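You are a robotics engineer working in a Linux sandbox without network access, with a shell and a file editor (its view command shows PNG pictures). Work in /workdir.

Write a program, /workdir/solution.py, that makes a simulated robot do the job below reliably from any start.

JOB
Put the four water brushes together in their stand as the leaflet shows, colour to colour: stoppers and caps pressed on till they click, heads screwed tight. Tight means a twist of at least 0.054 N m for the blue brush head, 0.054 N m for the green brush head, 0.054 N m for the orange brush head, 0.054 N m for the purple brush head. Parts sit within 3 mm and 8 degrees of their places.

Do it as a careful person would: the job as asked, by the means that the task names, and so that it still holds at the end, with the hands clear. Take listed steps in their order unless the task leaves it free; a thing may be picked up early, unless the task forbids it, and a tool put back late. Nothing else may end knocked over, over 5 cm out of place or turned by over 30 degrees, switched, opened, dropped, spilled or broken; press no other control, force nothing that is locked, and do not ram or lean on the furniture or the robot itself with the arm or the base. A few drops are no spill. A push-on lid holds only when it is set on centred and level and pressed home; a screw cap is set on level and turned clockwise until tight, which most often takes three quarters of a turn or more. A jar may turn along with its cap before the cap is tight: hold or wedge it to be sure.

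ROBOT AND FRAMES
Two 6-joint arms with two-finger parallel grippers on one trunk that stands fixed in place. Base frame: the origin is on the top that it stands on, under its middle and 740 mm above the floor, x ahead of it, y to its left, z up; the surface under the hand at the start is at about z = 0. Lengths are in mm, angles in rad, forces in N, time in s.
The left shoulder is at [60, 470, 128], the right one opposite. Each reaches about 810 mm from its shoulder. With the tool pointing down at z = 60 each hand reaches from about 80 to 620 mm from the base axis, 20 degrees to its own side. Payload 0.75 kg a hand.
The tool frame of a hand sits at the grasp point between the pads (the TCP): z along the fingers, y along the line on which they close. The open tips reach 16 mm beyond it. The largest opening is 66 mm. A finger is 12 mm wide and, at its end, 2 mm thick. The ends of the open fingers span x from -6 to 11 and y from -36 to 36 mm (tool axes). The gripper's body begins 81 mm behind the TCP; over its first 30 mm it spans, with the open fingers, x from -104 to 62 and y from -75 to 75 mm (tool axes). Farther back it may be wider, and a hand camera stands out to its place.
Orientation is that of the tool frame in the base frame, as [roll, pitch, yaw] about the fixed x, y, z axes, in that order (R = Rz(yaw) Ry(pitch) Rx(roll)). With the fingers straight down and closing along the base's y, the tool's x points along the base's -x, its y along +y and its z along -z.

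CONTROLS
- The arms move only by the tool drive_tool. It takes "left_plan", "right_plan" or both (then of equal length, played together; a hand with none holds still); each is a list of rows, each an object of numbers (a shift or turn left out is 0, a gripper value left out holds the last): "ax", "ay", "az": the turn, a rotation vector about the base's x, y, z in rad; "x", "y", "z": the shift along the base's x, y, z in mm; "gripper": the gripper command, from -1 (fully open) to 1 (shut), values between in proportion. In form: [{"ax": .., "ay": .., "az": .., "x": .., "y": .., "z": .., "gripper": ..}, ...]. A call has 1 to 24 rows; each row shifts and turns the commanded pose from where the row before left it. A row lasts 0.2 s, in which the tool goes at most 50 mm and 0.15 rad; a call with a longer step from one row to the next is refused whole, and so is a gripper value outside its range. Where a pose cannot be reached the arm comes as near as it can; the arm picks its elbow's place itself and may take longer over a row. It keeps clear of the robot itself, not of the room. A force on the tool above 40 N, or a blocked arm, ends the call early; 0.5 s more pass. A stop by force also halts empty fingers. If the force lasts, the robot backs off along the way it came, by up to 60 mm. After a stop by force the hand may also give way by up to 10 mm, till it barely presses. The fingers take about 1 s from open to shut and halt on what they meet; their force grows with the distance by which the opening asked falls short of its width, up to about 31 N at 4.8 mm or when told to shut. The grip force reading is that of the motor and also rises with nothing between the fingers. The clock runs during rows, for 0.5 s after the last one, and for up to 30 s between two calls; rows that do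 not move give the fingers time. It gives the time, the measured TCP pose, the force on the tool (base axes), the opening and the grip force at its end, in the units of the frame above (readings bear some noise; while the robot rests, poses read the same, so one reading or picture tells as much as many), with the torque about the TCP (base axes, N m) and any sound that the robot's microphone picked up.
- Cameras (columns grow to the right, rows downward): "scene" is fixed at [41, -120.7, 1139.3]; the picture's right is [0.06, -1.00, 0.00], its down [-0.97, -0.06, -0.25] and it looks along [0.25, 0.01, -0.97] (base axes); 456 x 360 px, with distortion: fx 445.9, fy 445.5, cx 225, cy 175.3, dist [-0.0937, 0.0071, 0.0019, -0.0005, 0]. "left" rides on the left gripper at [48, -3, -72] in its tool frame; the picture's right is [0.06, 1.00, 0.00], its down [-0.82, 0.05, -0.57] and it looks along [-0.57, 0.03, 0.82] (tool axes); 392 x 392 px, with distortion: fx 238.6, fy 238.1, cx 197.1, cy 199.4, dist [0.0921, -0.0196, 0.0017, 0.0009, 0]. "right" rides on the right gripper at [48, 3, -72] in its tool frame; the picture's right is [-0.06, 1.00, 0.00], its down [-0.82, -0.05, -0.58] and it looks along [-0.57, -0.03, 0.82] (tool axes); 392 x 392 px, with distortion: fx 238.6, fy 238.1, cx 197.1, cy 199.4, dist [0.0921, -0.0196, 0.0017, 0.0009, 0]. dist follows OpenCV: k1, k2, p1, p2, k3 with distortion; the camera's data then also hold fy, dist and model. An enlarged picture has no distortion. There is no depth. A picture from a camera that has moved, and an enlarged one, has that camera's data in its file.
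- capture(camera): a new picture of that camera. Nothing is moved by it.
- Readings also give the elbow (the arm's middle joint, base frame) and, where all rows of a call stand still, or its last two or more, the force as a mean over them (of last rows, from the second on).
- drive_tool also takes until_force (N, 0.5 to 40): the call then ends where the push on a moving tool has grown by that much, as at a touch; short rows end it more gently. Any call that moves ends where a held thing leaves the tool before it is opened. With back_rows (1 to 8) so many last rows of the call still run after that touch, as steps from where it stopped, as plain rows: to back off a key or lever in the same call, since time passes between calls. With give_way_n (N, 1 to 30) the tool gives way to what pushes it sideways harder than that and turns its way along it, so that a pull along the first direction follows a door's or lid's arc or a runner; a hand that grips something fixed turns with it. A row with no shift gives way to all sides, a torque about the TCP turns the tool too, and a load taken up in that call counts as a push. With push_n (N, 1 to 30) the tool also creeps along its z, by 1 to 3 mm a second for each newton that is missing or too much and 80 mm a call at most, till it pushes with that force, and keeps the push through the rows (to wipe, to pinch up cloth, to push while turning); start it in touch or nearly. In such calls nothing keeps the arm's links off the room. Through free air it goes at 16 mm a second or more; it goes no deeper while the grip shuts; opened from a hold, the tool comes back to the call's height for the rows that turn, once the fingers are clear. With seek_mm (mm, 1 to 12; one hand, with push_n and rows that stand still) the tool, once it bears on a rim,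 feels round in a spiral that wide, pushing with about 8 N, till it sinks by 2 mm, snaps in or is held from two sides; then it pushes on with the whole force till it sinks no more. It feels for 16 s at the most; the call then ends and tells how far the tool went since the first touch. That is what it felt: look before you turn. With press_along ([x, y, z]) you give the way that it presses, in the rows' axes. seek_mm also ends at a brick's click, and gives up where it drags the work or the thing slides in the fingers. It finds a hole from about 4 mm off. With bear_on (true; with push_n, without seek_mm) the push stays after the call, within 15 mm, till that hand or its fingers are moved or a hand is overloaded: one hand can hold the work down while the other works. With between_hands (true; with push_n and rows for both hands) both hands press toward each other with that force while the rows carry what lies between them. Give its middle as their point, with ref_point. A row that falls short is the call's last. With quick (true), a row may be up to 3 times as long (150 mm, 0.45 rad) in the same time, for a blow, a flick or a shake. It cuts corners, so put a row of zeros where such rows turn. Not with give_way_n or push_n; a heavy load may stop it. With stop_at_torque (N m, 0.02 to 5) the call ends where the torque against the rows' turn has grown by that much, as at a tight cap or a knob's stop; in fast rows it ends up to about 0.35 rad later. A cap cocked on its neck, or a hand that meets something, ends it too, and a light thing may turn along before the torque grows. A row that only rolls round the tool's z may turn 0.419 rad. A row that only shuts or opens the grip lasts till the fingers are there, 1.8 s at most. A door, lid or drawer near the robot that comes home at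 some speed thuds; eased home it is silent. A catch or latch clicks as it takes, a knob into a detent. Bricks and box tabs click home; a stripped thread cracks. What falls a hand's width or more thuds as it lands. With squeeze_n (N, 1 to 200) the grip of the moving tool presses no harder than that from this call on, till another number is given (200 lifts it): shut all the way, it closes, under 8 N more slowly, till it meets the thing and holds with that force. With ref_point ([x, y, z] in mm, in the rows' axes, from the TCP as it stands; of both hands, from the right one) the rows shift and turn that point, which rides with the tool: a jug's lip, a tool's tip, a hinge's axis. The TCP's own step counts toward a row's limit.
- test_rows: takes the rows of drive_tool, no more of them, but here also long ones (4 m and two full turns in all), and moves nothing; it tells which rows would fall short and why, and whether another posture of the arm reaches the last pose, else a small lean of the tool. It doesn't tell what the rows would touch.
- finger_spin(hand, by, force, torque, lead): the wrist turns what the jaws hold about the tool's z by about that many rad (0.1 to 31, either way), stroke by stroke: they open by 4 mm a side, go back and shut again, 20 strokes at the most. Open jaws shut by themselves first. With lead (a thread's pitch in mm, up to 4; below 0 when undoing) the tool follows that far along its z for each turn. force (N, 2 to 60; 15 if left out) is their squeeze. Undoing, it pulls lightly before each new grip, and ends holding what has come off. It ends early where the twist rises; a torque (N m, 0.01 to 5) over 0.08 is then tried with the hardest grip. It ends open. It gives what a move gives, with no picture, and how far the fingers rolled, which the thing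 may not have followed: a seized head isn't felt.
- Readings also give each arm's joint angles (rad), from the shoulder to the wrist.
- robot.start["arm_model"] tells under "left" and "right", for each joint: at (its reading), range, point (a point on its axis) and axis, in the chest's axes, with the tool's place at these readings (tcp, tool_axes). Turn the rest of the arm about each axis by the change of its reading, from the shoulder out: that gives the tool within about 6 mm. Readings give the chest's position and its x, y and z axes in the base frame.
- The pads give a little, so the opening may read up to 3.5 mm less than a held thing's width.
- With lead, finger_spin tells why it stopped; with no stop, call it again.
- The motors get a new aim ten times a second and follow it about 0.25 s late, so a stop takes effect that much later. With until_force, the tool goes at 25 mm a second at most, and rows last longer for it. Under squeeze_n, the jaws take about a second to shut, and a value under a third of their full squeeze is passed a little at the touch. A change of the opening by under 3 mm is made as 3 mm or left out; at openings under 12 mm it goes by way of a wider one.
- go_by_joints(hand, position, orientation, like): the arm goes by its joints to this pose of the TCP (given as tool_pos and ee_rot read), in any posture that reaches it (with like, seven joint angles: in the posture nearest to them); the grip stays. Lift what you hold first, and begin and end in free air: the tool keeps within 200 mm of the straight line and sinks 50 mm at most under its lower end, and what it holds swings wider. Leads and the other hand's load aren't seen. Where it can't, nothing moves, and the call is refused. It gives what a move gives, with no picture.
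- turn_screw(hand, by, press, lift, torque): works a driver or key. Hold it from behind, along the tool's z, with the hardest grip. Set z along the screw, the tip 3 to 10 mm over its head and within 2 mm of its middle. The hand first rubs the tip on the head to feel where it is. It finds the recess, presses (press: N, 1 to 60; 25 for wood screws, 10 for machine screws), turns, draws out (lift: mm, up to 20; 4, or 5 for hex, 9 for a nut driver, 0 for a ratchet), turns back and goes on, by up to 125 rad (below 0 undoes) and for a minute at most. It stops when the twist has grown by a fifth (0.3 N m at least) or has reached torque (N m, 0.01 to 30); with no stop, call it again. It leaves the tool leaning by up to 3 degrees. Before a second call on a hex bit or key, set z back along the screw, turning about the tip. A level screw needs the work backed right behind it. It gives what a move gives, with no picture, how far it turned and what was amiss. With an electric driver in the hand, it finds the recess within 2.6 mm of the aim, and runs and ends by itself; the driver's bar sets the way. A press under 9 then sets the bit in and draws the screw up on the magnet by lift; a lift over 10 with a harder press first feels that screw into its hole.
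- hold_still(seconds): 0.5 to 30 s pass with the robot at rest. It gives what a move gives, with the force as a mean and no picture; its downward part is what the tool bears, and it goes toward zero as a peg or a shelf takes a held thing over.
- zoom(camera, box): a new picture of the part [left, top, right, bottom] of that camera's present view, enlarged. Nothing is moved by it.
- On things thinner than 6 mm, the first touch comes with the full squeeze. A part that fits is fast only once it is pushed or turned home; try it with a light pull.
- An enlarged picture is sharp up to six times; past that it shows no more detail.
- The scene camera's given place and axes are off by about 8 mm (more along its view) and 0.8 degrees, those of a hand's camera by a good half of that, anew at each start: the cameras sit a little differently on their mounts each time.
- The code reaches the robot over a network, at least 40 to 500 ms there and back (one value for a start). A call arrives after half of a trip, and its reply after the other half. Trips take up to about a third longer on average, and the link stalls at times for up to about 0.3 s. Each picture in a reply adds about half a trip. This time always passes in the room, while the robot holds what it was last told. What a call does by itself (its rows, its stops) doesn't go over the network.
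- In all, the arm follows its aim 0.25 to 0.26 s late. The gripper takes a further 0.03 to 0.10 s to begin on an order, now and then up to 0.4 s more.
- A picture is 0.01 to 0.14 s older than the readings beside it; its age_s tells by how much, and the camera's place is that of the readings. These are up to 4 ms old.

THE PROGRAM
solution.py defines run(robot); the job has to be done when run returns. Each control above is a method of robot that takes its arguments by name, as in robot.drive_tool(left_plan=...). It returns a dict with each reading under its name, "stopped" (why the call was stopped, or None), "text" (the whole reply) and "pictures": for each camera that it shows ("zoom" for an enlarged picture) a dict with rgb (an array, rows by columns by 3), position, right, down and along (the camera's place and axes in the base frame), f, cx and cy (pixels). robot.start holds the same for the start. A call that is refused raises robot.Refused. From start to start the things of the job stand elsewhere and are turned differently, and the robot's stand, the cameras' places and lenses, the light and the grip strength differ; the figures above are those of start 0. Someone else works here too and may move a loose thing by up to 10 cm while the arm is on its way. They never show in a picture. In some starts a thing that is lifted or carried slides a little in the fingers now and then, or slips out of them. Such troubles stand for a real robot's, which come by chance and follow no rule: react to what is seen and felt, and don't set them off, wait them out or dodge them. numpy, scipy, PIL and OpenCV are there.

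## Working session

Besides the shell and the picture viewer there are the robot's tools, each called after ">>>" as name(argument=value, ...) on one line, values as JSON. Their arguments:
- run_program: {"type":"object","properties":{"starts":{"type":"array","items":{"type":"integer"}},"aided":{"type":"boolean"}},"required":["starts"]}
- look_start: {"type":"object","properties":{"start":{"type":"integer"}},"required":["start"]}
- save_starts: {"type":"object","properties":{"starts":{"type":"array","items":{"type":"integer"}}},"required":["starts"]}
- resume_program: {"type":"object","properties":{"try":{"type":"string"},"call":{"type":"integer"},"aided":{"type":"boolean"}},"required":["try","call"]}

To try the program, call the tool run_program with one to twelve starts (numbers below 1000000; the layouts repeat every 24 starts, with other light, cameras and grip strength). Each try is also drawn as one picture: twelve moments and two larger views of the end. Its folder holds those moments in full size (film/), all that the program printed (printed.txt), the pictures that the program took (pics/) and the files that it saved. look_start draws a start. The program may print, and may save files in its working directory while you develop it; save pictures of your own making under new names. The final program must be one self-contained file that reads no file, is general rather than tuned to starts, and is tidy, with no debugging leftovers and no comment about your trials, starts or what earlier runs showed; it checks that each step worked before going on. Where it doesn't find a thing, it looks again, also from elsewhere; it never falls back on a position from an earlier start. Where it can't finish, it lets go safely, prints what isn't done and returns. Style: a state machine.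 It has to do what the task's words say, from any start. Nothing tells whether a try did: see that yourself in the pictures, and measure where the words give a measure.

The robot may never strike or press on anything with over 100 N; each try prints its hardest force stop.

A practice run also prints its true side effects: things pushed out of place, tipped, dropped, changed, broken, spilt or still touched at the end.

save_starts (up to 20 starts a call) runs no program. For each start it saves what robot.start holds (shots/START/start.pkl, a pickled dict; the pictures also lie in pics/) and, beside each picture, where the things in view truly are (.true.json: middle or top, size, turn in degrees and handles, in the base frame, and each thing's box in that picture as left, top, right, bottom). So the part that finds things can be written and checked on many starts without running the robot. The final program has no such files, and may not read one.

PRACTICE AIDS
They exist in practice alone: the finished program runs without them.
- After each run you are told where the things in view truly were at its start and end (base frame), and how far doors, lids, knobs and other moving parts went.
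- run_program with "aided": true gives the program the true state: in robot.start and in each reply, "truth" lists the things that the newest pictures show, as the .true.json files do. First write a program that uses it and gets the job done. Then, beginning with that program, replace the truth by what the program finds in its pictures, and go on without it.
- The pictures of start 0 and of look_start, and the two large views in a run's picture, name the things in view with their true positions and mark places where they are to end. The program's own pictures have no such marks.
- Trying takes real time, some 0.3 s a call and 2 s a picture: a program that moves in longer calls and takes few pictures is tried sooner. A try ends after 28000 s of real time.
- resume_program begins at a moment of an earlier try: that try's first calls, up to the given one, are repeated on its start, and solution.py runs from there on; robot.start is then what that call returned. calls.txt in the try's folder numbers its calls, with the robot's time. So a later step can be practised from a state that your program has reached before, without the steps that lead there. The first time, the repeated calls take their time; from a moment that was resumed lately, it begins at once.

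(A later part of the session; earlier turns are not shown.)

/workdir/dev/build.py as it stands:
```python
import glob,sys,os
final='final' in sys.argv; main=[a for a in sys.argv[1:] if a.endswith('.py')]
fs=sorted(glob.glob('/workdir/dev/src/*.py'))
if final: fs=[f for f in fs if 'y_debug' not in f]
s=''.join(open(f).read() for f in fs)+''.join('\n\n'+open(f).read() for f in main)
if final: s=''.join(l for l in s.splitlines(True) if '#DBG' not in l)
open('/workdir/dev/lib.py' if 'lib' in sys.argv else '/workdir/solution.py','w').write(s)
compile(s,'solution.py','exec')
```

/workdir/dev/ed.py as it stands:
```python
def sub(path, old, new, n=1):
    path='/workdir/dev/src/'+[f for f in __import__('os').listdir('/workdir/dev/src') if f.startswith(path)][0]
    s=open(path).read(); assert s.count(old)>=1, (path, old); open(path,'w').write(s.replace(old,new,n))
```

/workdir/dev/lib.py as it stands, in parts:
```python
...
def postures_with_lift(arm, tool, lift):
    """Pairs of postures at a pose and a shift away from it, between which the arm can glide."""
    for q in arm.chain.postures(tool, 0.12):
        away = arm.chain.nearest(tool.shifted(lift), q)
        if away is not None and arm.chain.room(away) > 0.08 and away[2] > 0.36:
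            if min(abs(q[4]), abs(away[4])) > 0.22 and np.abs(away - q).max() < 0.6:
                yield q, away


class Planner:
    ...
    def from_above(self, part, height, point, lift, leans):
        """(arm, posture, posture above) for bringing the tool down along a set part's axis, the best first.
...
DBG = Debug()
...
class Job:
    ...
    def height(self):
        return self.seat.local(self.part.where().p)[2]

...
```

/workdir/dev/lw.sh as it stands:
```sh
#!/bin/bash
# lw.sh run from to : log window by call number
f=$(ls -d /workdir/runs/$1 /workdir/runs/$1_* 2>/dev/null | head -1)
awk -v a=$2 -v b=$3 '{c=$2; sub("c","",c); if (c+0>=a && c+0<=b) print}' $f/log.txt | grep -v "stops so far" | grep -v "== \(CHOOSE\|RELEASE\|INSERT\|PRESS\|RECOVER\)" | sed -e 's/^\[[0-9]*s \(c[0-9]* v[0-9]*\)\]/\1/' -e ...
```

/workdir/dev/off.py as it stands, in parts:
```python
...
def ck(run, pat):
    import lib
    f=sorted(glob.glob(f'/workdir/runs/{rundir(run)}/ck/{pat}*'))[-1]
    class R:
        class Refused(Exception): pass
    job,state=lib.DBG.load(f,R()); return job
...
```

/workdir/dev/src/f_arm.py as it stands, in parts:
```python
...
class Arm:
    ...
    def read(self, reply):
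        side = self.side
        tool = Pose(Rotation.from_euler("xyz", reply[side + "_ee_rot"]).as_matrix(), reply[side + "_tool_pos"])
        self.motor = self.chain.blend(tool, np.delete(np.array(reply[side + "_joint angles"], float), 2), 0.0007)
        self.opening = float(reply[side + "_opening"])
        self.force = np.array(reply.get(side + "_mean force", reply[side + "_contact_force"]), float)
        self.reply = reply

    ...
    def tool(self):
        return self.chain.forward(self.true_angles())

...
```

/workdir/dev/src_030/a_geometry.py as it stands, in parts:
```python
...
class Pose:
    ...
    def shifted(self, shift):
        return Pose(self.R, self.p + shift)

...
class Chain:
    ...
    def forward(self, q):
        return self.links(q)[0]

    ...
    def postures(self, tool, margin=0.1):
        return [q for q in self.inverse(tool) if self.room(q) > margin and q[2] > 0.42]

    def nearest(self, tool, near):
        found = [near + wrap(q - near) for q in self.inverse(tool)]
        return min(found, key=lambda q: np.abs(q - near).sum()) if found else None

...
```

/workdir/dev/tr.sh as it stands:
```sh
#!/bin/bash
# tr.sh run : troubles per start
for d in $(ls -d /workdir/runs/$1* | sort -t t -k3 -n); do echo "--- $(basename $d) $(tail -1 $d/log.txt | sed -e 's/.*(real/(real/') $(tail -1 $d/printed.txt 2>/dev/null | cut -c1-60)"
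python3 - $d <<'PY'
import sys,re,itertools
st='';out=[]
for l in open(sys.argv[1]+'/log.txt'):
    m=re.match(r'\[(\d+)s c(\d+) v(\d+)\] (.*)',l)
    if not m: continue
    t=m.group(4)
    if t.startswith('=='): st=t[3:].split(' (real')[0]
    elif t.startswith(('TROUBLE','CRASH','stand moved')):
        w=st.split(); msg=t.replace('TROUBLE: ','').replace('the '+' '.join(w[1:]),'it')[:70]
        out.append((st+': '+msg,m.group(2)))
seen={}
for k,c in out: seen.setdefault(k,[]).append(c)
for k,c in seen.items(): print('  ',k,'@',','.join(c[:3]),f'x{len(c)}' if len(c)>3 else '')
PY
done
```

```bash
cd /workdir/dev && cat > /tmp/e1.py <<'E'
from ed import sub
sub('g_', '''            for q in arm.chain.postures(tool, 0.12):
                for slant in (0, 0.1, 0.2):
''','''            for q in arm.chain.postures(tool, 0.12):
                if arm.chain.nearest(tool.shifted(0.75 * lift * Z), q) is None:
                    continue
                for slant in (0, 0.1, 0.2):
''')
E
python3 -c "exec(open('/tmp/e1.py').read())" && python3 build.py lib && cat > /tmp/t.py <<'E'
from off import *
DBG.say=lambda *a:None
np.set_printoptions(precision=2,suppress=True,linewidth=200)
for f in sorted(glob.glob('/workdir/runs/02[69]_start*/ck/*_SCREW.pkl')+glob.glob('/workdir/runs/030_start*/ck/*_SCREW.pkl')):
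    run=f.split('/')[3]; job=ck(run,os.path.basename(f)[:10]); part=job.part
    ways=job.planner.from_above(part, 23 - job.height(), 0 * Z, 62, (0, 2, 4, 6))
    if len(ways)<4 or ways[0][1][2]<0.8: print(run,part.name,len(ways),ways[0][0].side,ways[0][1], ways[0][0].chain.nearest(ways[0][0].chain.forward(ways[0][1]).shifted(38*Z),ways[0][1]))
E
PYTHONPATH=.:$PYTHONPATH python3 /tmp/t.py; cat src/a_geometry.py | sed -n 1,195p
```

```text
029_start11 purple head 3 left [ 0.93  0.73  0.8   0.    1.54 -0.  ] [ 0.93  0.76  0.62  0.    1.69 -0.  ]
029_start13 green head 7 right [ 1.01  0.74  0.78 -0.01  1.59  0.  ] [ 1.01  0.77  0.59 -0.01  1.74  0.  ]
029_start17 green head 7 left [ 1.    0.73  0.79 -0.    1.58  0.  ] [ 1.    0.76  0.61 -0.    1.73  0.  ]
029_start2 purple head 8 left [ 1.37  0.73  0.79 -0.    1.58  0.  ] [ 1.37  0.77  0.61 -0.    1.73  0.  ]
030_start0 purple head 3 left [ 0.91  0.78  0.71 -0.    1.61  0.  ] [ 0.91  0.83  0.49 -0.    1.78  0.  ]
030_start15 green head 6 left [ 1.    0.73  0.8   0.01  1.62 -0.  ] [ 1.    0.76  0.61  0.01  1.77 -0.  ]
030_start21 purple head 1 right [ 0.94  0.77  0.74 -0.    1.53  0.  ] [ 0.94  0.81  0.53 -0.    1.7   0.  ]
030_start21 purple head 1 right [ 0.94  0.77  0.73 -0.01  1.54  0.  ] [ 0.94  0.82  0.51 -0.01  1.71  0.  ]
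030_start21 purple head 1 right [ 0.93  0.76  0.75 -0.    1.53  0.  ] [ 0.93  0.8   0.54 -0.    1.69  0.  ]
030_start31 green head 4 left [ 0.95  0.74  0.78 -0.    1.62  0.  ] [ 0.95  0.77  0.59 -0.    1.77  0.  ]
"""Puts four water brushes together in their stand.

Both arms first calibrate themselves on the stand and survey the table. Then each part is
picked up, turned upright, lined up by the hand camera, seated and checked, in the order of
the leaflet: barrels, stoppers, heads, caps. Lengths are in mm, angles in rad.
"""
import copy
import enum
import itertools
import numpy as np
import cv2
from scipy.optimize import least_squares
from scipy.spatial.transform import Rotation
import os, pickle, time  #DBG

# ---------------------------------------------------------------- geometry

X, Y, Z = np.eye(3)
rad = np.radians
norm = np.linalg.norm


def unit(v):
    return v / (norm(v, axis=-1, keepdims=True) + 1e-12)


def rot_x(a):
    c, s = np.cos(a), np.sin(a)
    return np.array([[1, 0, 0], [0, c, -s], [0, s, c]])


def rot_y(a):
    c, s = np.cos(a), np.sin(a)
    return np.array([[c, 0, s], [0, 1, 0], [-s, 0, c]])


def rot_z(a):
    c, s = np.cos(a), np.sin(a)
    return np.array([[c, -s, 0], [s, c, 0], [0, 0, 1]])


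def turn(v):
    return cv2.Rodrigues(np.array(v, float))[0]


def turn_of(R):
    return Rotation.from_matrix(R).as_rotvec()


def wrap(a):
    return (a + np.pi) % (2 * np.pi) - np.pi


def angle_between(a, b):
    return float(np.arccos(np.clip(unit(a) @ unit(b), -1, 1)))


def frame_along(z, x_hint):
    """Axes with the given z, and x as near as may be to the hint."""
    z = unit(np.asarray(z, float))
    y = np.cross(z, x_hint)
    y = unit(y if norm(y) > 1e-6 else np.cross(z, np.roll(x_hint, 1)))
    return np.column_stack([np.cross(y, z), y, z])


class Pose:
    """A rigid placement: axes R and origin p."""

    def __init__(self, R=None, p=(0, 0, 0)):
        self.R = np.eye(3) if R is None else R
        self.p = np.array(p, float)

    def __mul__(self, other):
        return Pose(self.R @ other.R, self.p + self.R @ other.p)

    def __call__(self, points):
        return np.asarray(points, float) @ self.R.T + self.p

    def inverse(self):
        return Pose(self.R.T, -self.p @ self.R)

    def local(self, points):
        return (np.asarray(points, float) - self.p) @ self.R

    def shifted(self, shift):
        return Pose(self.R, self.p + shift)

    def nudged(self, step):
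        """The pose after a shift (step[:3]) and a turn (step[3:]) in its own axes."""
        return Pose(self.R @ turn(step[3:]), self.p + self.R @ step[:3])

    def step_to(self, other):
        return np.r_[self.local(other.p), turn_of(self.R.T @ other.R)]

    @property
    def axis(self):
        return self.R[:, 2]


def flat_pose(x, y, yaw):
    return Pose(rot_z(yaw), (x, y, 0))


def yaw_of(pose):
    return float(np.arctan2(pose.R[1, 0], pose.R[0, 0]))


def pointing(azimuth, dip, roll=0.0):
    """Tool axes that point along an azimuth, dipped below level; at roll 0 the camera is below."""
    return rot_z(azimuth) @ rot_y(dip) @ rot_x(roll) @ rot_y(np.pi / 2)


class Chain:
    """Kinematics of one six-joint arm."""
    UPPER = np.array([59.55, 0, 300.0])
    FORE = 300.0
    HAND = 199.75
    TOOL = rot_y(np.pi / 2)
    MASS = (0.9, 0.75, 0.9)

    def __init__(self, model, chest):
        keep = [0, 1, 3, 4, 5, 6]
        self.low, self.high = np.array(model["range"], float)[keep].T
        self.shoulder = np.array(model["point"][1], float) + [0, 0, round(chest[2])]
        mirror = np.sign(model["axis"][0][2])
        self.sign = np.array([mirror, 1, 1, mirror, 1, mirror])

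    def links(self, q):
        """The tool's pose, a point on each joint's axis, and the axes."""
        q = q * self.sign
        waist = rot_z(q[0])
        upper = waist @ rot_y(q[1])
        fore = upper @ rot_y(q[2] - np.pi / 2)
        rolled = fore @ rot_x(q[3])
        hand = rolled @ rot_y(q[4]) @ rot_x(q[5])
        elbow = self.shoulder + upper @ self.UPPER
        wrist = elbow + fore[:, 0] * self.FORE
        points = np.array([self.shoulder, self.shoulder, elbow, wrist, wrist, wrist])
        axes = np.array([Z, waist[:, 1], waist[:, 1], fore[:, 0], rolled[:, 1], hand[:, 0]])
        return Pose(hand @ self.TOOL, wrist + hand[:, 0] * self.HAND), points, axes * self.sign[:, None]

    def forward(self, q):
        return self.links(q)[0]

    def jacobian(self, q):
        tool, points, axes = self.links(q)
        return np.vstack([np.cross(axes, tool.p - points).T, axes.T])

    def weight_torque(self, q):
        """What the arm's own weight puts on each joint, in N m."""
        tool, points, axes = self.links(q)
        shoulder, elbow, wrist = points[1:4]
        centres = (shoulder + 0.75 * (elbow - shoulder), (elbow + wrist) / 2, wrist + 85 * tool.axis)
        torque = np.zeros(6)
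        for mass, centre, n in zip(self.MASS, centres, (2, 3, 6)):
            arm = centre - points[:n]
            torque[:n] += 0.00981 * mass * (axes[:n, 1] * arm[:, 0] - axes[:n, 0] * arm[:, 1])
        return torque

    def inverse(self, tool):
        """Both wrist solutions, or none where the pose is out of reach."""
        w = tool.p - tool.axis * self.HAND - self.shoulder
        out, reach, upper = np.hypot(w[0], w[1]), norm(w), norm(self.UPPER)
        if not 60 < reach < upper + self.FORE - 0.01:
            return []
        waist = np.arctan2(w[1], w[0])
        rise = np.arctan2(w[2], out) + np.arccos((upper ** 2 + reach ** 2 - self.FORE ** 2) / (2 * upper * reach))
        lean = np.arctan2(self.UPPER[2], self.UPPER[0]) - rise
        dip = np.arctan2(upper * np.sin(rise) - w[2], out - upper * np.cos(rise))
        M = (rot_z(waist) @ rot_y(dip)).T @ tool.R @ self.TOOL.T
        bend = np.arccos(np.clip(M[0, 0], -1, 1))
        return [self.sign * [waist, lean, dip - lean + np.pi / 2, np.arctan2(s * M[1, 0], -s * M[2, 0]),
                             s * bend, np.arctan2(s * M[0, 1], s * M[0, 2])] for s in (1, -1)]

    def room(self, q):
        """How far the joints are from their nearest end."""
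        return float(min((q - self.low).min(), (self.high - q).min()))

    def postures(self, tool, margin=0.1):
        return [q for q in self.inverse(tool) if self.room(q) > margin and q[2] > 0.42]

    def nearest(self, tool, near):
        found = [near + wrap(q - near) for q in self.inverse(tool)]
        return min(found, key=lambda q: np.abs(q - near).sum()) if found else None

    def blend(self, tool, q_read, trust):
        """Joint angles that agree best with a pose reading and with angles known to within trust."""
        q = q_read.copy()
        weight = np.repeat([1 / 0.15, 1 / 0.001], 3)
        for _ in range(2):
            now = self.forward(q)
            miss = np.r_[tool.p - now.p, turn_of(tool.R @ now.R.T)]
            A = np.vstack([self.jacobian(q) * weight[:, None], np.eye(6) / trust])
            q = q + np.linalg.lstsq(A, np.r_[miss * weight, (q_read - q) / trust], rcond=None)[0]
        return q
```

```bash
cd /workdir/dev && cat > /tmp/e1.py <<'E'
from ed import sub
sub('g_','0.75 * lift * Z','0.7 * lift * Z')
sub('z_','(0, 2, 4, 6))','(0, 2, 4, 6, 8))')
E
python3 -c "exec(open('/tmp/e1.py').read())" && python3 build.py lib && python3 build.py && ./lw.sh 030_start21 842 900
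```

```text
c842 v150 seating purple head 0.88 166 place 0.93 77
c842 v150 sits [-0.11 0.03 6.11 -0.06 -0.07 -0.22]
c842 v150 truth [ 0.07 -0.09 0.23]
c842 v150 == SCREW purple head
c842 v150 sweep right -2.60 2.60 [ 0.93 0.76 0.75 -0. 1.53 -2.6 ]
c854 v150 twist 5.19 None [-0.3, 0.08, 0.14] 17.90 [-1.18 -1.13 24.72]
c862 v150 twist 5.20 None [-0.05, -0.09, 0.16] 18.20 [ 1.9 -3.46 21.63]
c868 v150 twist 5.19 None [-0.14, 0.2, 0.14] 18.60 [-0.81 1.54 21.44]
c875 v150 reply drive_tool right ['stopped in row 16 (right hand): the torque grew by the amount asked']
c875 v150 twist 3.35 stopped in row 16 (right hand): the torque grew by the amount asked; the commanded pose is now the measured one [0.08, -0.03, -0.12] 17.90 [ 3.81 -0.
c882 v150 reply drive_tool right ['stopped in row 4 (right hand): the torque grew by the amount asked']
c882 v150 twist 0.48 stopped in row 4 (right hand): the torque grew by the amount asked; the commanded pose is now the measured one [0.06, -0.05, -0.15] 18.20 [ 4.66 -0.6
c885 v150 == CHECK purple head
c893 v152 seating purple head 0.79 141 place 1.00 82
c893 v152 sits [0.01 0.11 0.53 0.69 0.21 2.95]
c893 v152 truth [-1.09 1.59 0.8 ]
c893 v152 == INSPECT blue cap
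c896 v153 noted ['blue cap'] unknown [] leads 1
c899 v154 measured blue cap 0.98 210 [-0.25 0.6 0.96] [-0.39 -0.86 0.34]
c899 v154 height 0.95
c899 v154 plan right True across 1 30.00 28 27.00 0.33 [2.5 0. 6. ] [0.79 0.31 1.89 0.09 0.78 2.73]
c899 v154 == TAKE blue cap
```

>>> run_program(starts=[25,26,27,28,29,30,32,35,37,44,45,66])

```text
start 25: the program ran to its end; ended at 1861 s after 1066 calls; force stops 0; side effects: none; picture: runs/032_start25/film.png
truly, at the start (base frame, mm): brush stand middle [190.0, 49.0, 23.0], turned 173.0 degrees; blue brush barrel middle [378.0, 209.0, 8.0], turned -84.0 degrees; green brush barrel middle [449.0, 340.0, 8.0], turned -95.0 degrees; orange brush barrel middle [422.0, 61.0, 8.0], turned -55.0 degrees; purple brush barrel middle [247.0, 249.0, 8.0], turned -65.0 degrees; blue stopper middle [186.0, -357.0, 6.0], turned 179.0 degrees; blue brush head middle [499.0, -299.0, 10.0], turned 169.0 degrees; blue brush cap middle [251.0, -355.0, 19.0], turned 157.0 degrees; green stopper middle [216.0, -314.0, 6.0], turned 56.0 degrees; green brush head middle [266.0, -218.0, 24.0], turned -9.0 degrees; green brush cap middle [287.0, -94.0, 9.0], turned -169.0 degrees; orange stopper middle [116.0, -367.0, 6.0], turned -28.0 degrees; orange brush head middle [189.0, -61.0, 8.0], turned -121.0 degrees; orange brush cap middle [400.0, -422.0, 9.0], turned 32.0 degrees; purple stopper middle [447.0, -92.0, 6.0], turned -107.0 degrees; purple brush head middle [355.0, -231.0, 22.0], turned -179.0 degrees
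truly, at the end (base frame, mm): brush stand middle [190.0, 49.0, 23.0], turned 173.0 degrees; blue brush barrel middle [279.0, 33.0, 65.0], turned 168.0 degrees; green brush barrel middle [219.0, 41.0, 65.0], turned 170.0 degrees; orange brush barrel middle [159.0, 49.0, 65.0], turned 170.0 degrees; purple brush barrel middle [100.0, 56.0, 65.0], turned 169.0 degrees; blue brush head middle [279.0, 33.0, 129.0], turned -41.0 degrees; blue brush cap middle [279.0, 33.0, 150.0], turned -63.0 degrees; green brush head middle [219.0, 41.0, 131.0], turned -101.0 degrees; green brush cap middle [219.0, 41.0, 150.0], turned -85.0 degrees; orange brush head middle [159.0, 49.0, 132.0], turned -71.0 degrees; orange brush cap middle [159.0, 49.0, 150.0], turned -28.0 degrees; purple brush head middle [100.0, 56.0, 133.0], turned -79.0 degrees; purple brush cap middle [100.0, 56.0, 150.0], turned -70.0 degrees; pocket brush middle [317.0, 552.0, 15.0], turned -90.0 degrees; little water cup middle [390.0, 525.0, 11.0], turned 90.0 degrees; sketching pen middle [273.0, 552.0, 15.0], turned -90.0 degrees
All four brushes are put together.

start 26: the program ran to its end; ended at 1983 s after 1038 calls; force stops 0; side effects: none; picture: runs/032_start26/film.png
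truly, at the start (base frame, mm): brush stand middle [259.0, -59.0, 23.0], turned -177.0 degrees; blue brush barrel middle [384.0, 106.0, 8.0], turned -87.0 degrees; green brush barrel middle [236.0, 336.0, 8.0], turned -109.0 degrees; orange brush barrel middle [339.0, 197.0, 8.0], turned -94.0 degrees; purple brush barrel middle [400.0, 280.0, 8.0], turned -123.0 degrees; blue stopper middle [530.0, -312.0, 6.0], turned -60.0 degrees; blue brush head middle [488.0, -358.0, 10.0], turned -73.0 degrees; blue brush cap middle [462.0, -225.0, 9.0], turned -44.0 degrees; green stopper middle [348.0, -431.0, 6.0], turned 119.0 degrees; green brush head middle [239.0, -415.0, 10.0], turned -103.0 degrees; green brush cap middle [436.0, -321.0, 16.0], turned 2.0 degrees; orange brush head middle [256.0, 87.0, 8.0], turned 168.0 degrees; orange brush cap middle [395.0, -269.0, 23.0], turned -111.0 degrees; purple stopper middle [303.0, 120.0, 6.0], turned -53.0 degrees; purple brush head middle [161.0, -144.0, 8.0], turned 98.0 degrees; purple brush cap middle [241.0, -305.0, 9.0], turned -7.0 degrees
truly, at the end (base frame, mm): brush stand middle [195.0, -32.0, 23.0], turned -165.0 degrees; blue brush barrel middle [284.0, -12.0, 65.0], turned -165.0 degrees; green brush barrel middle [226.0, -28.0, 65.0], turned -165.0 degrees; orange brush barrel middle [168.0, -43.0, 65.0], turned -165.0 degrees; purple brush barrel middle [109.0, -58.0, 65.0], turned -167.0 degrees; blue brush cap middle [284.0, -12.0, 150.0], turned -32.0 degrees; green brush cap middle [226.0, -28.0, 150.0], turned -90.0 degrees; orange brush head middle [168.0, -43.0, 132.0], turned 90.0 degrees; orange brush cap middle [168.0, -43.0, 150.0], turned -47.0 degrees; purple stopper middle [109.0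, -58.0, 113.0], turned 74.0 degrees; purple brush head middle [109.0, -58.0, 133.0], turned -99.0 degrees; purple brush cap middle [109.0, -58.0, 150.0], turned -136.0 degrees; pink eraser middle [310.0, 445.0, 7.0], turned -98.0 degrees; blotting block middle [390.0, 455.0, 10.0], turned -84.0 degrees; pocket brush middle [317.0, 552.0, 15.0], turned -90.0 degrees; little water cup middle [390.0, 525.0, 11.0], turned 90.0 degrees
All four brushes are put together.

start 27: the program ran to its end; ended at 1847 s after 1151 calls; force stops 0; side effects: none; picture: runs/032_start27/film.png
truly, at the start (base frame, mm): brush stand middle [340.0, -20.0, 23.0], turned -90.0 degrees; blue brush barrel middle [218.0, 153.0, 8.0], turned -66.0 degrees; green brush barrel middle [386.0, 327.0, 8.0], turned -69.0 degrees; orange brush barrel middle [438.0, 153.0, 8.0], turned -70.0 degrees; purple brush barrel middle [337.0, 265.0, 8.0], turned -95.0 degrees; blue stopper middle [454.0, -210.0, 6.0], turned 131.0 degrees; blue brush head middle [417.0, -76.0, 10.0], turned 18.0 degrees; blue brush cap middle [381.0, -190.0, 23.0], turned 56.0 degrees; green stopper middle [493.0, -31.0, 6.0], turned -11.0 degrees; green brush head middle [233.0, -38.0, 10.0], turned 46.0 degrees; green brush cap middle [414.0, -19.0, 9.0], turned -95.0 degrees; orange stopper middle [516.0, -293.0, 6.0], turned 166.0 degrees; orange brush head middle [454.0, -91.0, 8.0], turned -57.0 degrees; orange brush cap middle [368.0, -317.0, 23.0], turned -115.0 degrees; purple stopper middle [120.0, -120.0, 6.0], turned -69.0 degrees; purple brush head middle [234.0, -366.0, 8.0], turned 177.0 degrees
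truly, at the end (base frame, mm): brush stand middle [340.0, -20.0, 23.0], turned -90.0 degrees; blue brush barrel middle [344.0, 70.0, 65.0], turned -91.0 degrees; green brush barrel middle [344.0, 10.0, 65.0], turned -92.0 degrees; orange brush barrel middle [344.0, -50.0, 65.0], turned -90.0 degrees; purple brush barrel middle [344.0, -109.0, 65.0], turned -92.0 degrees; blue brush head middle [344.0, 70.0, 129.0], turned 171.0 degrees; blue brush cap middle [344.0, 70.0, 150.0], turned -177.0 degrees; green stopper middle [344.0, 10.0, 113.0], turned 164.0 degrees; green brush head middle [344.0, 10.0, 131.0], turned 167.0 degrees; green brush cap middle [344.0, 10.0, 150.0], turned -160.0 degrees; orange brush head middle [344.0, -50.0, 132.0], turned 153.0 degrees; orange brush cap middle [344.0, -50.0, 150.0], turned 145.0 degrees; purple brush head middle [344.0, -109.0, 133.0], turned -60.0 degrees; purple brush cap middle [344.0, -109.0, 150.0], turned 165.0 degrees; pink eraser middle [310.0, 445.0, 7.0], turned -98.0 degrees; blotting block middle [390.0, 455.0, 10.0], turned -84.0 degrees
All four brushes are put together.

start 28: the program ran to its end; ended at 2027 s after 1078 calls; force stops 0; side effects: none; picture: runs/032_start28/film.png
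truly, at the start (base frame, mm): brush stand middle [250.0, -35.0, 23.0], turned -176.0 degrees; green brush barrel middle [215.0, 248.0, 8.0], turned -91.0 degrees; orange brush barrel middle [268.0, 55.0, 8.0], turned -99.0 degrees; purple brush barrel middle [277.0, 296.0, 8.0], turned -86.0 degrees; blue brush head middle [239.0, -214.0, 10.0], turned -174.0 degrees; blue brush cap middle [435.0, -107.0, 9.0], turned 44.0 degrees; green brush head middle [437.0, -311.0, 14.0], turned 131.0 degrees; green brush cap middle [413.0, 67.0, 9.0], turned 8.0 degrees; orange stopper middle [546.0, -262.0, 6.0], turned -7.0 degrees; orange brush head middle [405.0, -128.0, 8.0], turned -110.0 degrees; orange brush cap middle [283.0, -353.0, 23.0], turned -158.0 degrees; purple brush head middle [266.0, -431.0, 8.0], turned 164.0 degrees; purple brush cap middle [365.0, -295.0, 23.0], turned 146.0 degrees; blotting block middle [390.0, 455.0, 10.0], turned -84.0 degrees; little water cup middle [390.0, 525.0, 11.0], turned 90.0 degrees; pink eraser middle [310.0, 445.0, 7.0], turned -98.0 degrees
truly, at the end (base frame, mm): brush stand middle [250.0, -35.0, 23.0], turned -176.0 degrees; blue brush barrel middle [340.0, -32.0, 65.0], turned -179.0 degrees; green brush barrel middle [280.0, -37.0, 65.0], turned -178.0 degrees; orange brush barrel middle [221.0, -42.0, 65.0], turned -175.0 degrees; purple brush barrel middle [160.0, -46.0, 65.0], turned -175.0 degrees; blue brush head middle [340.0, -32.0, 129.0], turned -30.0 degrees; blue brush cap middle [340.0, -32.0, 150.0], turned -3.0 degrees; green brush head middle [280.0, -37.0, 131.0], turned 77.0 degrees; green brush cap middle [280.0, -37.0, 150.0], turned 78.0 degrees; orange brush head middle [221.0, -42.0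, 132.0], turned -155.0 degrees; orange brush cap middle [221.0, -42.0, 150.0], turned -41.0 degrees; purple brush head middle [160.0, -46.0, 133.0], turned -95.0 degrees; purple brush cap middle [160.0, -46.0, 150.0], turned -159.0 degrees; pink eraser middle [310.0, 445.0, 7.0], turned -98.0 degrees; blotting block middle [390.0, 455.0, 10.0], turned -84.0 degrees; pocket brush middle [317.0, 552.0, 15.0], turned -90.0 degrees
All four brushes are put together.

start 29: the program ran to its end; ended at 1791 s after 977 calls; force stops 0; side effects: none; picture: runs/032_start29/film.png
truly, at the start (base frame, mm): brush stand middle [352.0, -87.0, 23.0], turned -177.0 degrees; blue brush barrel middle [331.0, 217.0, 8.0], turned -91.0 degrees; green brush barrel middle [221.0, 208.0, 8.0], turned -121.0 degrees; orange brush barrel middle [229.0, 82.0, 8.0], turned -87.0 degrees; purple brush barrel middle [313.0, 302.0, 8.0], turned -90.0 degrees; blue brush head middle [219.0, -209.0, 10.0], turned -23.0 degrees; blue brush cap middle [291.0, -230.0, 23.0], turned -160.0 degrees; green brush head middle [306.0, -183.0, 24.0], turned -30.0 degrees; green brush cap middle [384.0, 28.0, 9.0], turned -55.0 degrees; orange stopper middle [396.0, -440.0, 6.0], turned 76.0 degrees; orange brush head middle [361.0, -229.0, 23.0], turned 127.0 degrees; orange brush cap middle [414.0, -307.0, 23.0], turned -18.0 degrees; purple stopper middle [415.0, -393.0, 6.0], turned -120.0 degrees; purple brush head middle [269.0, -381.0, 15.0], turned 166.0 degrees; purple brush cap middle [189.0, -4.0, 9.0], turned -24.0 degrees; leaflet middle [603.0, 53.0, 133.0], turned -90.0 degrees
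truly, at the end (base frame, mm): brush stand middle [352.0, -87.0, 23.0], turned -177.0 degrees; blue brush barrel middle [442.0, -85.0, 65.0], turned -177.0 degrees; green brush barrel middle [382.0, -89.0, 65.0], turned -179.0 degrees; orange brush barrel middle [322.0, -92.0, 65.0], turned 179.0 degrees; purple brush barrel middle [262.0, -96.0, 65.0], turned 179.0 degrees; blue brush head middle [442.0, -85.0, 129.0], turned -112.0 degrees; blue brush cap middle [442.0, -85.0, 150.0], turned -134.0 degrees; green brush head middle [382.0, -89.0, 131.0], turned -74.0 degrees; green brush cap middle [382.0, -89.0, 150.0], turned 80.0 degrees; orange brush head middle [322.0, -92.0, 132.0], turned -73.0 degrees; orange brush cap middle [322.0, -92.0, 150.0], turned -76.0 degrees; purple brush head middle [262.0, -96.0, 133.0], turned 134.0 degrees; purple brush cap middle [262.0, -96.0, 150.0], turned 148.0 degrees; pink eraser middle [310.0, 445.0, 7.0], turned -98.0 degrees; blotting block middle [390.0, 455.0, 10.0], turned -84.0 degrees; pocket brush middle [317.0, 552.0, 15.0], turned -90.0 degrees
All four brushes are put together.

start 30: the program ran to its end; ended at 1678 s after 1128 calls; force stops 0; side effects: none; picture: runs/032_start30/film.png
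truly, at the start (base frame, mm): brush stand middle [346.0, -18.0, 23.0], turned -89.0 degrees; blue brush barrel middle [458.0, 222.0, 8.0], turned -103.0 degrees; green brush barrel middle [210.0, 281.0, 8.0], turned -129.0 degrees; orange brush barrel middle [205.0, 145.0, 8.0], turned -65.0 degrees; purple brush barrel middle [322.0, 302.0, 8.0], turned -107.0 degrees; blue stopper middle [269.0, -31.0, 6.0], turned 67.0 degrees; blue brush head middle [484.0, -319.0, 10.0], turned -137.0 degrees; blue brush cap middle [408.0, -419.0, 9.0], turned 9.0 degrees; green stopper middle [178.0, -147.0, 6.0], turned -134.0 degrees; green brush head middle [444.0, -332.0, 10.0], turned 66.0 degrees; green brush cap middle [464.0, -259.0, 9.0], turned -84.0 degrees; orange stopper middle [106.0, -230.0, 6.0], turned -148.0 degrees; orange brush head middle [449.0, 64.0, 8.0], turned -125.0 degrees; orange brush cap middle [301.0, -303.0, 23.0], turned -46.0 degrees; purple stopper middle [188.0, -101.0, 6.0], turned 115.0 degrees; purple brush head middle [249.0, -93.0, 8.0], turned -74.0 degrees
truly, at the end (base frame, mm): brush stand middle [346.0, -18.0, 23.0], turned -89.0 degrees; blue brush barrel middle [348.0, 72.0, 65.0], turned -94.0 degrees; green brush barrel middle [349.0, 12.0, 65.0], turned -93.0 degrees; orange brush barrel middle [350.0, -47.0, 65.0], turned -91.0 degrees; purple brush barrel middle [350.0, -108.0, 65.0], turned -91.0 degrees; blue brush head middle [348.0, 72.0, 129.0], turned -172.0 degrees; blue brush cap middle [348.0, 72.0, 150.0], turned -159.0 degrees; green brush head middle [349.0, 12.0, 131.0], turned 91.0 degrees; green brush cap middle [349.0, 12.0, 150.0], turned -165.0 degrees; orange brush head middle [350.0, -47.0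, 132.0], turned 163.0 degrees; orange brush cap middle [350.0, -47.0, 150.0], turned 165.0 degrees; purple brush head middle [350.0, -108.0, 133.0], turned -46.0 degrees; purple brush cap middle [350.0, -108.0, 150.0], turned -50.0 degrees; pink eraser middle [310.0, 445.0, 7.0], turned -98.0 degrees; blotting block middle [390.0, 455.0, 10.0], turned -84.0 degrees; pocket brush middle [317.0, 552.0, 15.0], turned -90.0 degrees
All four brushes are put together.

start 32: the program ran to its end; ended at 1549 s after 1023 calls; force stops 0; side effects: none; picture: runs/032_start32/film.png
truly, at the start (base frame, mm): brush stand middle [334.0, -17.0, 23.0], turned -91.0 degrees; blue brush barrel middle [207.0, 145.0, 8.0], turned -85.0 degrees; green brush barrel middle [289.0, 323.0, 8.0], turned -109.0 degrees; orange brush barrel middle [356.0, 179.0, 8.0], turned -78.0 degrees; purple brush barrel middle [348.0, 246.0, 8.0], turned -106.0 degrees; blue stopper middle [487.0, -288.0, 6.0], turned -131.0 degrees; blue brush head middle [237.0, -90.0, 10.0], turned -41.0 degrees; blue brush cap middle [407.0, -261.0, 9.0], turned -147.0 degrees; green stopper middle [198.0, 39.0, 6.0], turned 28.0 degrees; green brush head middle [403.0, -446.0, 10.0], turned -164.0 degrees; green brush cap middle [416.0, 33.0, 9.0], turned -139.0 degrees; orange brush head middle [406.0, -399.0, 8.0], turned -142.0 degrees; orange brush cap middle [308.0, -441.0, 9.0], turned 157.0 degrees; purple stopper middle [235.0, 79.0, 6.0], turned 18.0 degrees; purple brush head middle [181.0, -336.0, 8.0], turned -178.0 degrees; purple brush cap middle [466.0, -137.0, 9.0], turned -118.0 degrees
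truly, at the end (base frame, mm): brush stand middle [334.0, -17.0, 23.0], turned -92.0 degrees; blue brush barrel middle [340.0, 73.0, 65.0], turned -95.0 degrees; green brush barrel middle [339.0, 12.0, 65.0], turned -91.0 degrees; orange brush barrel middle [337.0, -47.0, 65.0], turned -94.0 degrees; purple brush barrel middle [336.0, -107.0, 65.0], turned -93.0 degrees; blue brush head middle [340.0, 73.0, 129.0], turned -168.0 degrees; blue brush cap middle [340.0, 73.0, 150.0], turned 38.0 degrees; green brush head middle [339.0, 12.0, 131.0], turned 175.0 degrees; green brush cap middle [339.0, 12.0, 150.0], turned 160.0 degrees; orange brush head middle [337.0, -47.0, 132.0], turned -176.0 degrees; orange brush cap middle [337.0, -47.0, 150.0], turned 161.0 degrees; purple brush head middle [336.0, -107.0, 133.0], turned -69.0 degrees; purple brush cap middle [336.0, -107.0, 150.0], turned -60.0 degrees; pink eraser middle [310.0, 445.0, 7.0], turned -98.0 degrees; blotting block middle [390.0, 455.0, 10.0], turned -84.0 degrees; pocket brush middle [317.0, 552.0, 15.0], turned -90.0 degrees
All four brushes are put together.

start 35: the program ran to its end; ended at 1756 s after 1035 calls; force stops 0; side effects: none; picture: runs/032_start35/film.png
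truly, at the start (base frame, mm): brush stand middle [377.0, -68.0, 23.0], turned 75.0 degrees; blue brush barrel middle [263.0, 166.0, 8.0], turned -92.0 degrees; green brush barrel middle [378.0, 152.0, 8.0], turned -95.0 degrees; orange brush barrel middle [398.0, 98.0, 8.0], turned -81.0 degrees; purple brush barrel middle [210.0, 230.0, 8.0], turned -75.0 degrees; blue brush head middle [253.0, -106.0, 10.0], turned -113.0 degrees; blue brush cap middle [237.0, -307.0, 9.0], turned 78.0 degrees; green brush head middle [439.0, -419.0, 13.0], turned 51.0 degrees; green brush cap middle [334.0, -341.0, 23.0], turned 102.0 degrees; orange stopper middle [121.0, -210.0, 6.0], turned 28.0 degrees; orange brush head middle [227.0, -52.0, 8.0], turned 155.0 degrees; orange brush cap middle [334.0, -458.0, 9.0], turned -36.0 degrees; purple stopper middle [545.0, -329.0, 6.0], turned 62.0 degrees; purple brush head middle [484.0, -343.0, 8.0], turned -10.0 degrees; purple brush cap middle [224.0, -373.0, 9.0], turned -86.0 degrees; little water cup middle [390.0, 475.0, 11.0], turned 90.0 degrees
truly, at the end (base frame, mm): brush stand middle [377.0, -68.0, 23.0], turned 75.0 degrees; blue brush barrel middle [350.0, -155.0, 65.0], turned -105.0 degrees; green brush barrel middle [366.0, -97.0, 65.0], turned -105.0 degrees; orange brush barrel middle [381.0, -38.0, 65.0], turned -104.0 degrees; purple brush barrel middle [397.0, 19.0, 65.0], turned -105.0 degrees; blue brush head middle [350.0, -155.0, 129.0], turned -43.0 degrees; blue brush cap middle [350.0, -155.0, 150.0], turned -31.0 degrees; green brush head middle [366.0, -97.0, 131.0], turned -56.0 degrees; green brush cap middle [366.0, -97.0, 150.0], turned 141.0 degrees; orange brush head middle [381.0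, -38.0, 132.0], turned 143.0 degrees; orange brush cap middle [381.0, -38.0, 150.0], turned -178.0 degrees; purple brush head middle [397.0, 19.0, 133.0], turned 175.0 degrees; purple brush cap middle [397.0, 19.0, 150.0], turned 178.0 degrees; pocket brush middle [317.0, 502.0, 15.0], turned -90.0 degrees; blotting block middle [390.0, 405.0, 10.0], turned -84.0 degrees; sketching pen middle [273.0, 502.0, 15.0], turned -90.0 degrees
All four brushes are put together.

start 37: the program ran to its end; ended at 1889 s after 1272 calls; force stops 0; side effects: none; picture: runs/032_start37/film.png
truly, at the start (base frame, mm): brush stand middle [347.0, -30.0, 23.0], turned -91.0 degrees; blue brush barrel middle [212.0, 164.0, 8.0], turned -101.0 degrees; green brush barrel middle [462.0, 308.0, 8.0], turned -109.0 degrees; orange brush barrel middle [351.0, 182.0, 8.0], turned -108.0 degrees; purple brush barrel middle [238.0, 283.0, 8.0], turned -109.0 degrees; blue stopper middle [284.0, -251.0, 14.0], turned -44.0 degrees; blue brush head middle [326.0, -414.0, 10.0], turned -110.0 degrees; blue brush cap middle [245.0, -29.0, 9.0], turned -164.0 degrees; green stopper middle [102.0, -213.0, 6.0], turned 6.0 degrees; green brush head middle [259.0, -407.0, 10.0], turned 131.0 degrees; green brush cap middle [459.0, 60.0, 9.0], turned -65.0 degrees; orange stopper middle [266.0, -107.0, 6.0], turned -109.0 degrees; orange brush head middle [466.0, 119.0, 8.0], turned -98.0 degrees; orange brush cap middle [455.0, -192.0, 9.0], turned -60.0 degrees; purple stopper middle [225.0, 28.0, 6.0], turned 62.0 degrees; purple brush head middle [183.0, -137.0, 8.0], turned -152.0 degrees
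truly, at the end (base frame, mm): brush stand middle [347.0, -30.0, 23.0], turned -91.0 degrees; blue brush barrel middle [353.0, 60.0, 65.0], turned -91.0 degrees; green brush barrel middle [352.0, 0.0, 65.0], turned -95.0 degrees; orange brush barrel middle [350.0, -60.0, 65.0], turned -95.0 degrees; purple brush barrel middle [349.0, -120.0, 65.0], turned -92.0 degrees; blue brush head middle [353.0, 60.0, 129.0], turned 170.0 degrees; blue brush cap middle [353.0, 60.0, 150.0], turned 62.0 degrees; green brush head middle [352.0, 0.0, 131.0], turned -175.0 degrees; green brush cap middle [352.0, 0.0, 150.0], turned -169.0 degrees; orange brush head middle [350.0, -60.0, 132.0], turned 161.0 degrees; orange brush cap middle [350.0, -60.0, 150.0], turned 163.0 degrees; purple brush head middle [349.0, -120.0, 133.0], turned -46.0 degrees; purple brush cap middle [349.0, -120.0, 150.0], turned -62.0 degrees; pink eraser middle [310.0, 445.0, 7.0], turned -98.0 degrees; blotting block middle [390.0, 455.0, 10.0], turned -84.0 degrees; pocket brush middle [317.0, 552.0, 15.0], turned -90.0 degrees
All four brushes are put together.

start 44: the program ran to its end; ended at 1847 s after 1101 calls; force stops 0; side effects: none; picture: runs/032_start44/film.png
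truly, at the start (base frame, mm): brush stand middle [332.0, -7.0, 23.0], turned -96.0 degrees; blue brush barrel middle [306.0, 195.0, 8.0], turned -87.0 degrees; green brush barrel middle [299.0, 341.0, 8.0], turned -88.0 degrees; orange brush barrel middle [462.0, 126.0, 8.0], turned -99.0 degrees; purple brush barrel middle [373.0, 270.0, 8.0], turned -69.0 degrees; blue stopper middle [526.0, -345.0, 6.0], turned 129.0 degrees; blue brush head middle [262.0, -194.0, 24.0], turned 165.0 degrees; blue brush cap middle [433.0, -8.0, 9.0], turned 173.0 degrees; green stopper middle [553.0, -422.0, 6.0], turned 114.0 degrees; green brush head middle [184.0, -155.0, 10.0], turned 0.0 degrees; green brush cap middle [211.0, 61.0, 9.0], turned -179.0 degrees; orange stopper middle [499.0, -127.0, 6.0], turned 66.0 degrees; orange brush head middle [221.0, -13.0, 8.0], turned 170.0 degrees; orange brush cap middle [464.0, -57.0, 9.0], turned -165.0 degrees; purple stopper middle [211.0, -415.0, 6.0], turned 75.0 degrees; purple brush head middle [385.0, -312.0, 22.0], turned -140.0 degrees
truly, at the end (base frame, mm): brush stand middle [332.0, -8.0, 23.0], turned -96.0 degrees; blue brush barrel middle [346.0, 81.0, 65.0], turned -100.0 degrees; green brush barrel middle [339.0, 21.0, 65.0], turned -96.0 degrees; orange brush barrel middle [332.0, -38.0, 65.0], turned -101.0 degrees; purple brush barrel middle [326.0, -97.0, 65.0], turned -99.0 degrees; blue brush head middle [346.0, 81.0, 129.0], turned -175.0 degrees; blue brush cap middle [346.0, 81.0, 150.0], turned -161.0 degrees; green brush head middle [339.0, 21.0, 131.0], turned 176.0 degrees; green brush cap middle [339.0, 21.0, 150.0], turned -160.0 degrees; orange brush head middle [332.0, -38.0, 132.0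], turned -165.0 degrees; orange brush cap middle [332.0, -38.0, 150.0], turned -170.0 degrees; purple brush head middle [326.0, -97.0, 133.0], turned -49.0 degrees; purple brush cap middle [326.0, -97.0, 150.0], turned -59.0 degrees; pink eraser middle [310.0, 445.0, 7.0], turned -98.0 degrees; blotting block middle [390.0, 455.0, 10.0], turned -84.0 degrees; pocket brush middle [317.0, 552.0, 15.0], turned -90.0 degrees
All four brushes are put together.

start 45: the program ran to its end; ended at 1744 s after 1102 calls; force stops 1, the hardest at 40 N; side effects: none; picture: runs/032_start45/film.png
truly, at the start (base frame, mm): brush stand middle [317.0, 24.0, 23.0], turned -26.0 degrees; blue brush barrel middle [307.0, 204.0, 8.0], turned -87.0 degrees; green brush barrel middle [408.0, 312.0, 8.0], turned -72.0 degrees; orange brush barrel middle [242.0, 156.0, 8.0], turned -95.0 degrees; purple brush barrel middle [378.0, 158.0, 8.0], turned -84.0 degrees; blue stopper middle [228.0, -312.0, 6.0], turned -80.0 degrees; blue brush head middle [389.0, -250.0, 24.0], turned 146.0 degrees; blue brush cap middle [351.0, -151.0, 16.0], turned 149.0 degrees; green stopper middle [328.0, -438.0, 6.0], turned -35.0 degrees; green brush head middle [248.0, -183.0, 10.0], turned -131.0 degrees; green brush cap middle [406.0, -364.0, 23.0], turned 94.0 degrees; orange stopper middle [161.0, -365.0, 6.0], turned -37.0 degrees; orange brush head middle [379.0, -348.0, 22.0], turned -39.0 degrees; orange brush cap middle [316.0, -236.0, 23.0], turned 62.0 degrees; purple stopper middle [245.0, -147.0, 6.0], turned -79.0 degrees; purple brush head middle [394.0, -450.0, 8.0], turned -102.0 degrees
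truly, at the end (base frame, mm): brush stand middle [317.0, 25.0, 23.0], turned -26.0 degrees; blue brush barrel middle [238.0, 68.0, 65.0], turned 152.0 degrees; green brush barrel middle [292.0, 41.0, 65.0], turned 152.0 degrees; orange brush barrel middle [346.0, 14.0, 65.0], turned 153.0 degrees; purple brush barrel middle [400.0, -11.0, 65.0], turned 154.0 degrees; blue brush head middle [238.0, 68.0, 129.0], turned -158.0 degrees; blue brush cap middle [238.0, 68.0, 150.0], turned -92.0 degrees; green brush head middle [292.0, 41.0, 131.0], turned -86.0 degrees; green brush cap middle [292.0, 41.0, 150.0], turned -104.0 degrees; orange brush head middle [346.0, 14.0, 132.0], turned 8.0 degrees; orange brush cap middle [346.0, 14.0, 150.0], turned -106.0 degrees; purple stopper middle [400.0, -11.0, 113.0], turned -57.0 degrees; purple brush head middle [400.0, -11.0, 133.0], turned -58.0 degrees; purple brush cap middle [400.0, -11.0, 150.0], turned -68.0 degrees; pink eraser middle [310.0, 445.0, 7.0], turned -98.0 degrees; blotting block middle [390.0, 455.0, 10.0], turned -84.0 degrees
All four brushes are put together.

start 66: the program ran to its end; ended at 1532 s after 1029 calls; force stops 0; side effects: none; picture: runs/032_start66/film.png
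truly, at the start (base frame, mm): brush stand middle [308.0, -14.0, 23.0], turned -87.0 degrees; blue brush barrel middle [290.0, 207.0, 8.0], turned -76.0 degrees; green brush barrel middle [434.0, 344.0, 8.0], turned -124.0 degrees; orange brush barrel middle [269.0, 155.0, 8.0], turned -94.0 degrees; purple brush barrel middle [260.0, 274.0, 8.0], turned -115.0 degrees; blue stopper middle [268.0, -468.0, 6.0], turned 43.0 degrees; blue brush head middle [344.0, -474.0, 10.0], turned -167.0 degrees; blue brush cap middle [485.0, -291.0, 9.0], turned -28.0 degrees; green stopper middle [345.0, -402.0, 6.0], turned -124.0 degrees; green brush head middle [235.0, -94.0, 10.0], turned -105.0 degrees; green brush cap middle [358.0, -378.0, 17.0], turned -55.0 degrees; orange stopper middle [402.0, 84.0, 6.0], turned -58.0 degrees; orange brush head middle [230.0, -231.0, 13.0], turned -147.0 degrees; orange brush cap middle [419.0, -120.0, 9.0], turned -75.0 degrees; purple stopper middle [393.0, -427.0, 6.0], turned 128.0 degrees; purple brush head middle [207.0, 16.0, 8.0], turned -83.0 degrees
truly, at the end (base frame, mm): brush stand middle [307.0, -14.0, 23.0], turned -87.0 degrees; blue brush barrel middle [306.0, 76.0, 65.0], turned -92.0 degrees; green brush barrel middle [309.0, 16.0, 65.0], turned -90.0 degrees; orange brush barrel middle [312.0, -44.0, 65.0], turned -86.0 degrees; purple brush barrel middle [315.0, -103.0, 65.0], turned -88.0 degrees; green brush head middle [309.0, 16.0, 131.0], turned -174.0 degrees; green brush cap middle [309.0, 16.0, 150.0], turned -162.0 degrees; orange stopper middle [312.0, -44.0, 113.0], turned 172.0 degrees; orange brush head middle [312.0, -44.0, 132.0], turned -174.0 degrees; orange brush cap middle [312.0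, -44.0, 150.0], turned 169.0 degrees; purple brush head middle [315.0, -103.0, 133.0], turned 178.0 degrees; purple brush cap middle [315.0, -103.0, 150.0], turned -40.0 degrees; pink eraser middle [310.0, 445.0, 7.0], turned -98.0 degrees; blotting block middle [390.0, 455.0, 10.0], turned -84.0 degrees; pocket brush middle [317.0, 552.0, 15.0], turned -90.0 degrees; little water cup middle [390.0, 525.0, 11.0], turned 90.0 degrees
All four brushes are put together.
```

```bash
cd /workdir/dev; cp -r src src_032; ./tr.sh 032 | cut -c1-140; grep -n "force\|stopped" ../runs/032_start45/log.txt | grep -v torque | cut -c1-250
```

```text
--- 032_start25 (real 2771 cpu 96) All four brushes are put together.
--- 032_start26 (real 2926 cpu 91) All four brushes are put together.
   TAKE purple barrel: it has moved @ 237 
   LINE_UP purple head: the place of it is not where it was @ 760 
--- 032_start27 (real 2864 cpu 97) All four brushes are put together.
   INSERT green barrel: it is caught on a rim @ 187 
--- 032_start28 (real 2949 cpu 95) All four brushes are put together.
   INSERT green stopper: it is caught on a rim @ 388 
   INSERT purple stopper: it is caught on a rim @ 489 
   TAKE green cap: no clear way @ 904 
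--- 032_start29 (real 2665 cpu 79) All four brushes are put together.
   INSPECT purple stopper: it is not where it was @ 408 
--- 032_start30 (real 2610 cpu 91) All four brushes are put together.
--- 032_start32 (real 2416 cpu 92) All four brushes are put together.
--- 032_start35 (real 2710 cpu 115) All four brushes are put together.
   TAKE orange barrel: the fingers missed it @ 204 
--- 032_start37 (real 2844 cpu 118) All four brushes are put together.
   FIND blue stopper: it is not to be seen @ 354,404 
--- 032_start44 (real 2797 cpu 85) All four brushes are put together.
--- 032_start45 (real 2692 cpu 91) All four brushes are put together.
--- 032_start66 (real 2370 cpu 84) All four brushes are put together.
229:[752s c508 v103]    reply drive_tool right ['heard: snap', 'stopped in row 4 (right hand): the force on the tool passed its limit at 40 N (the readings are from after the stop)']
```

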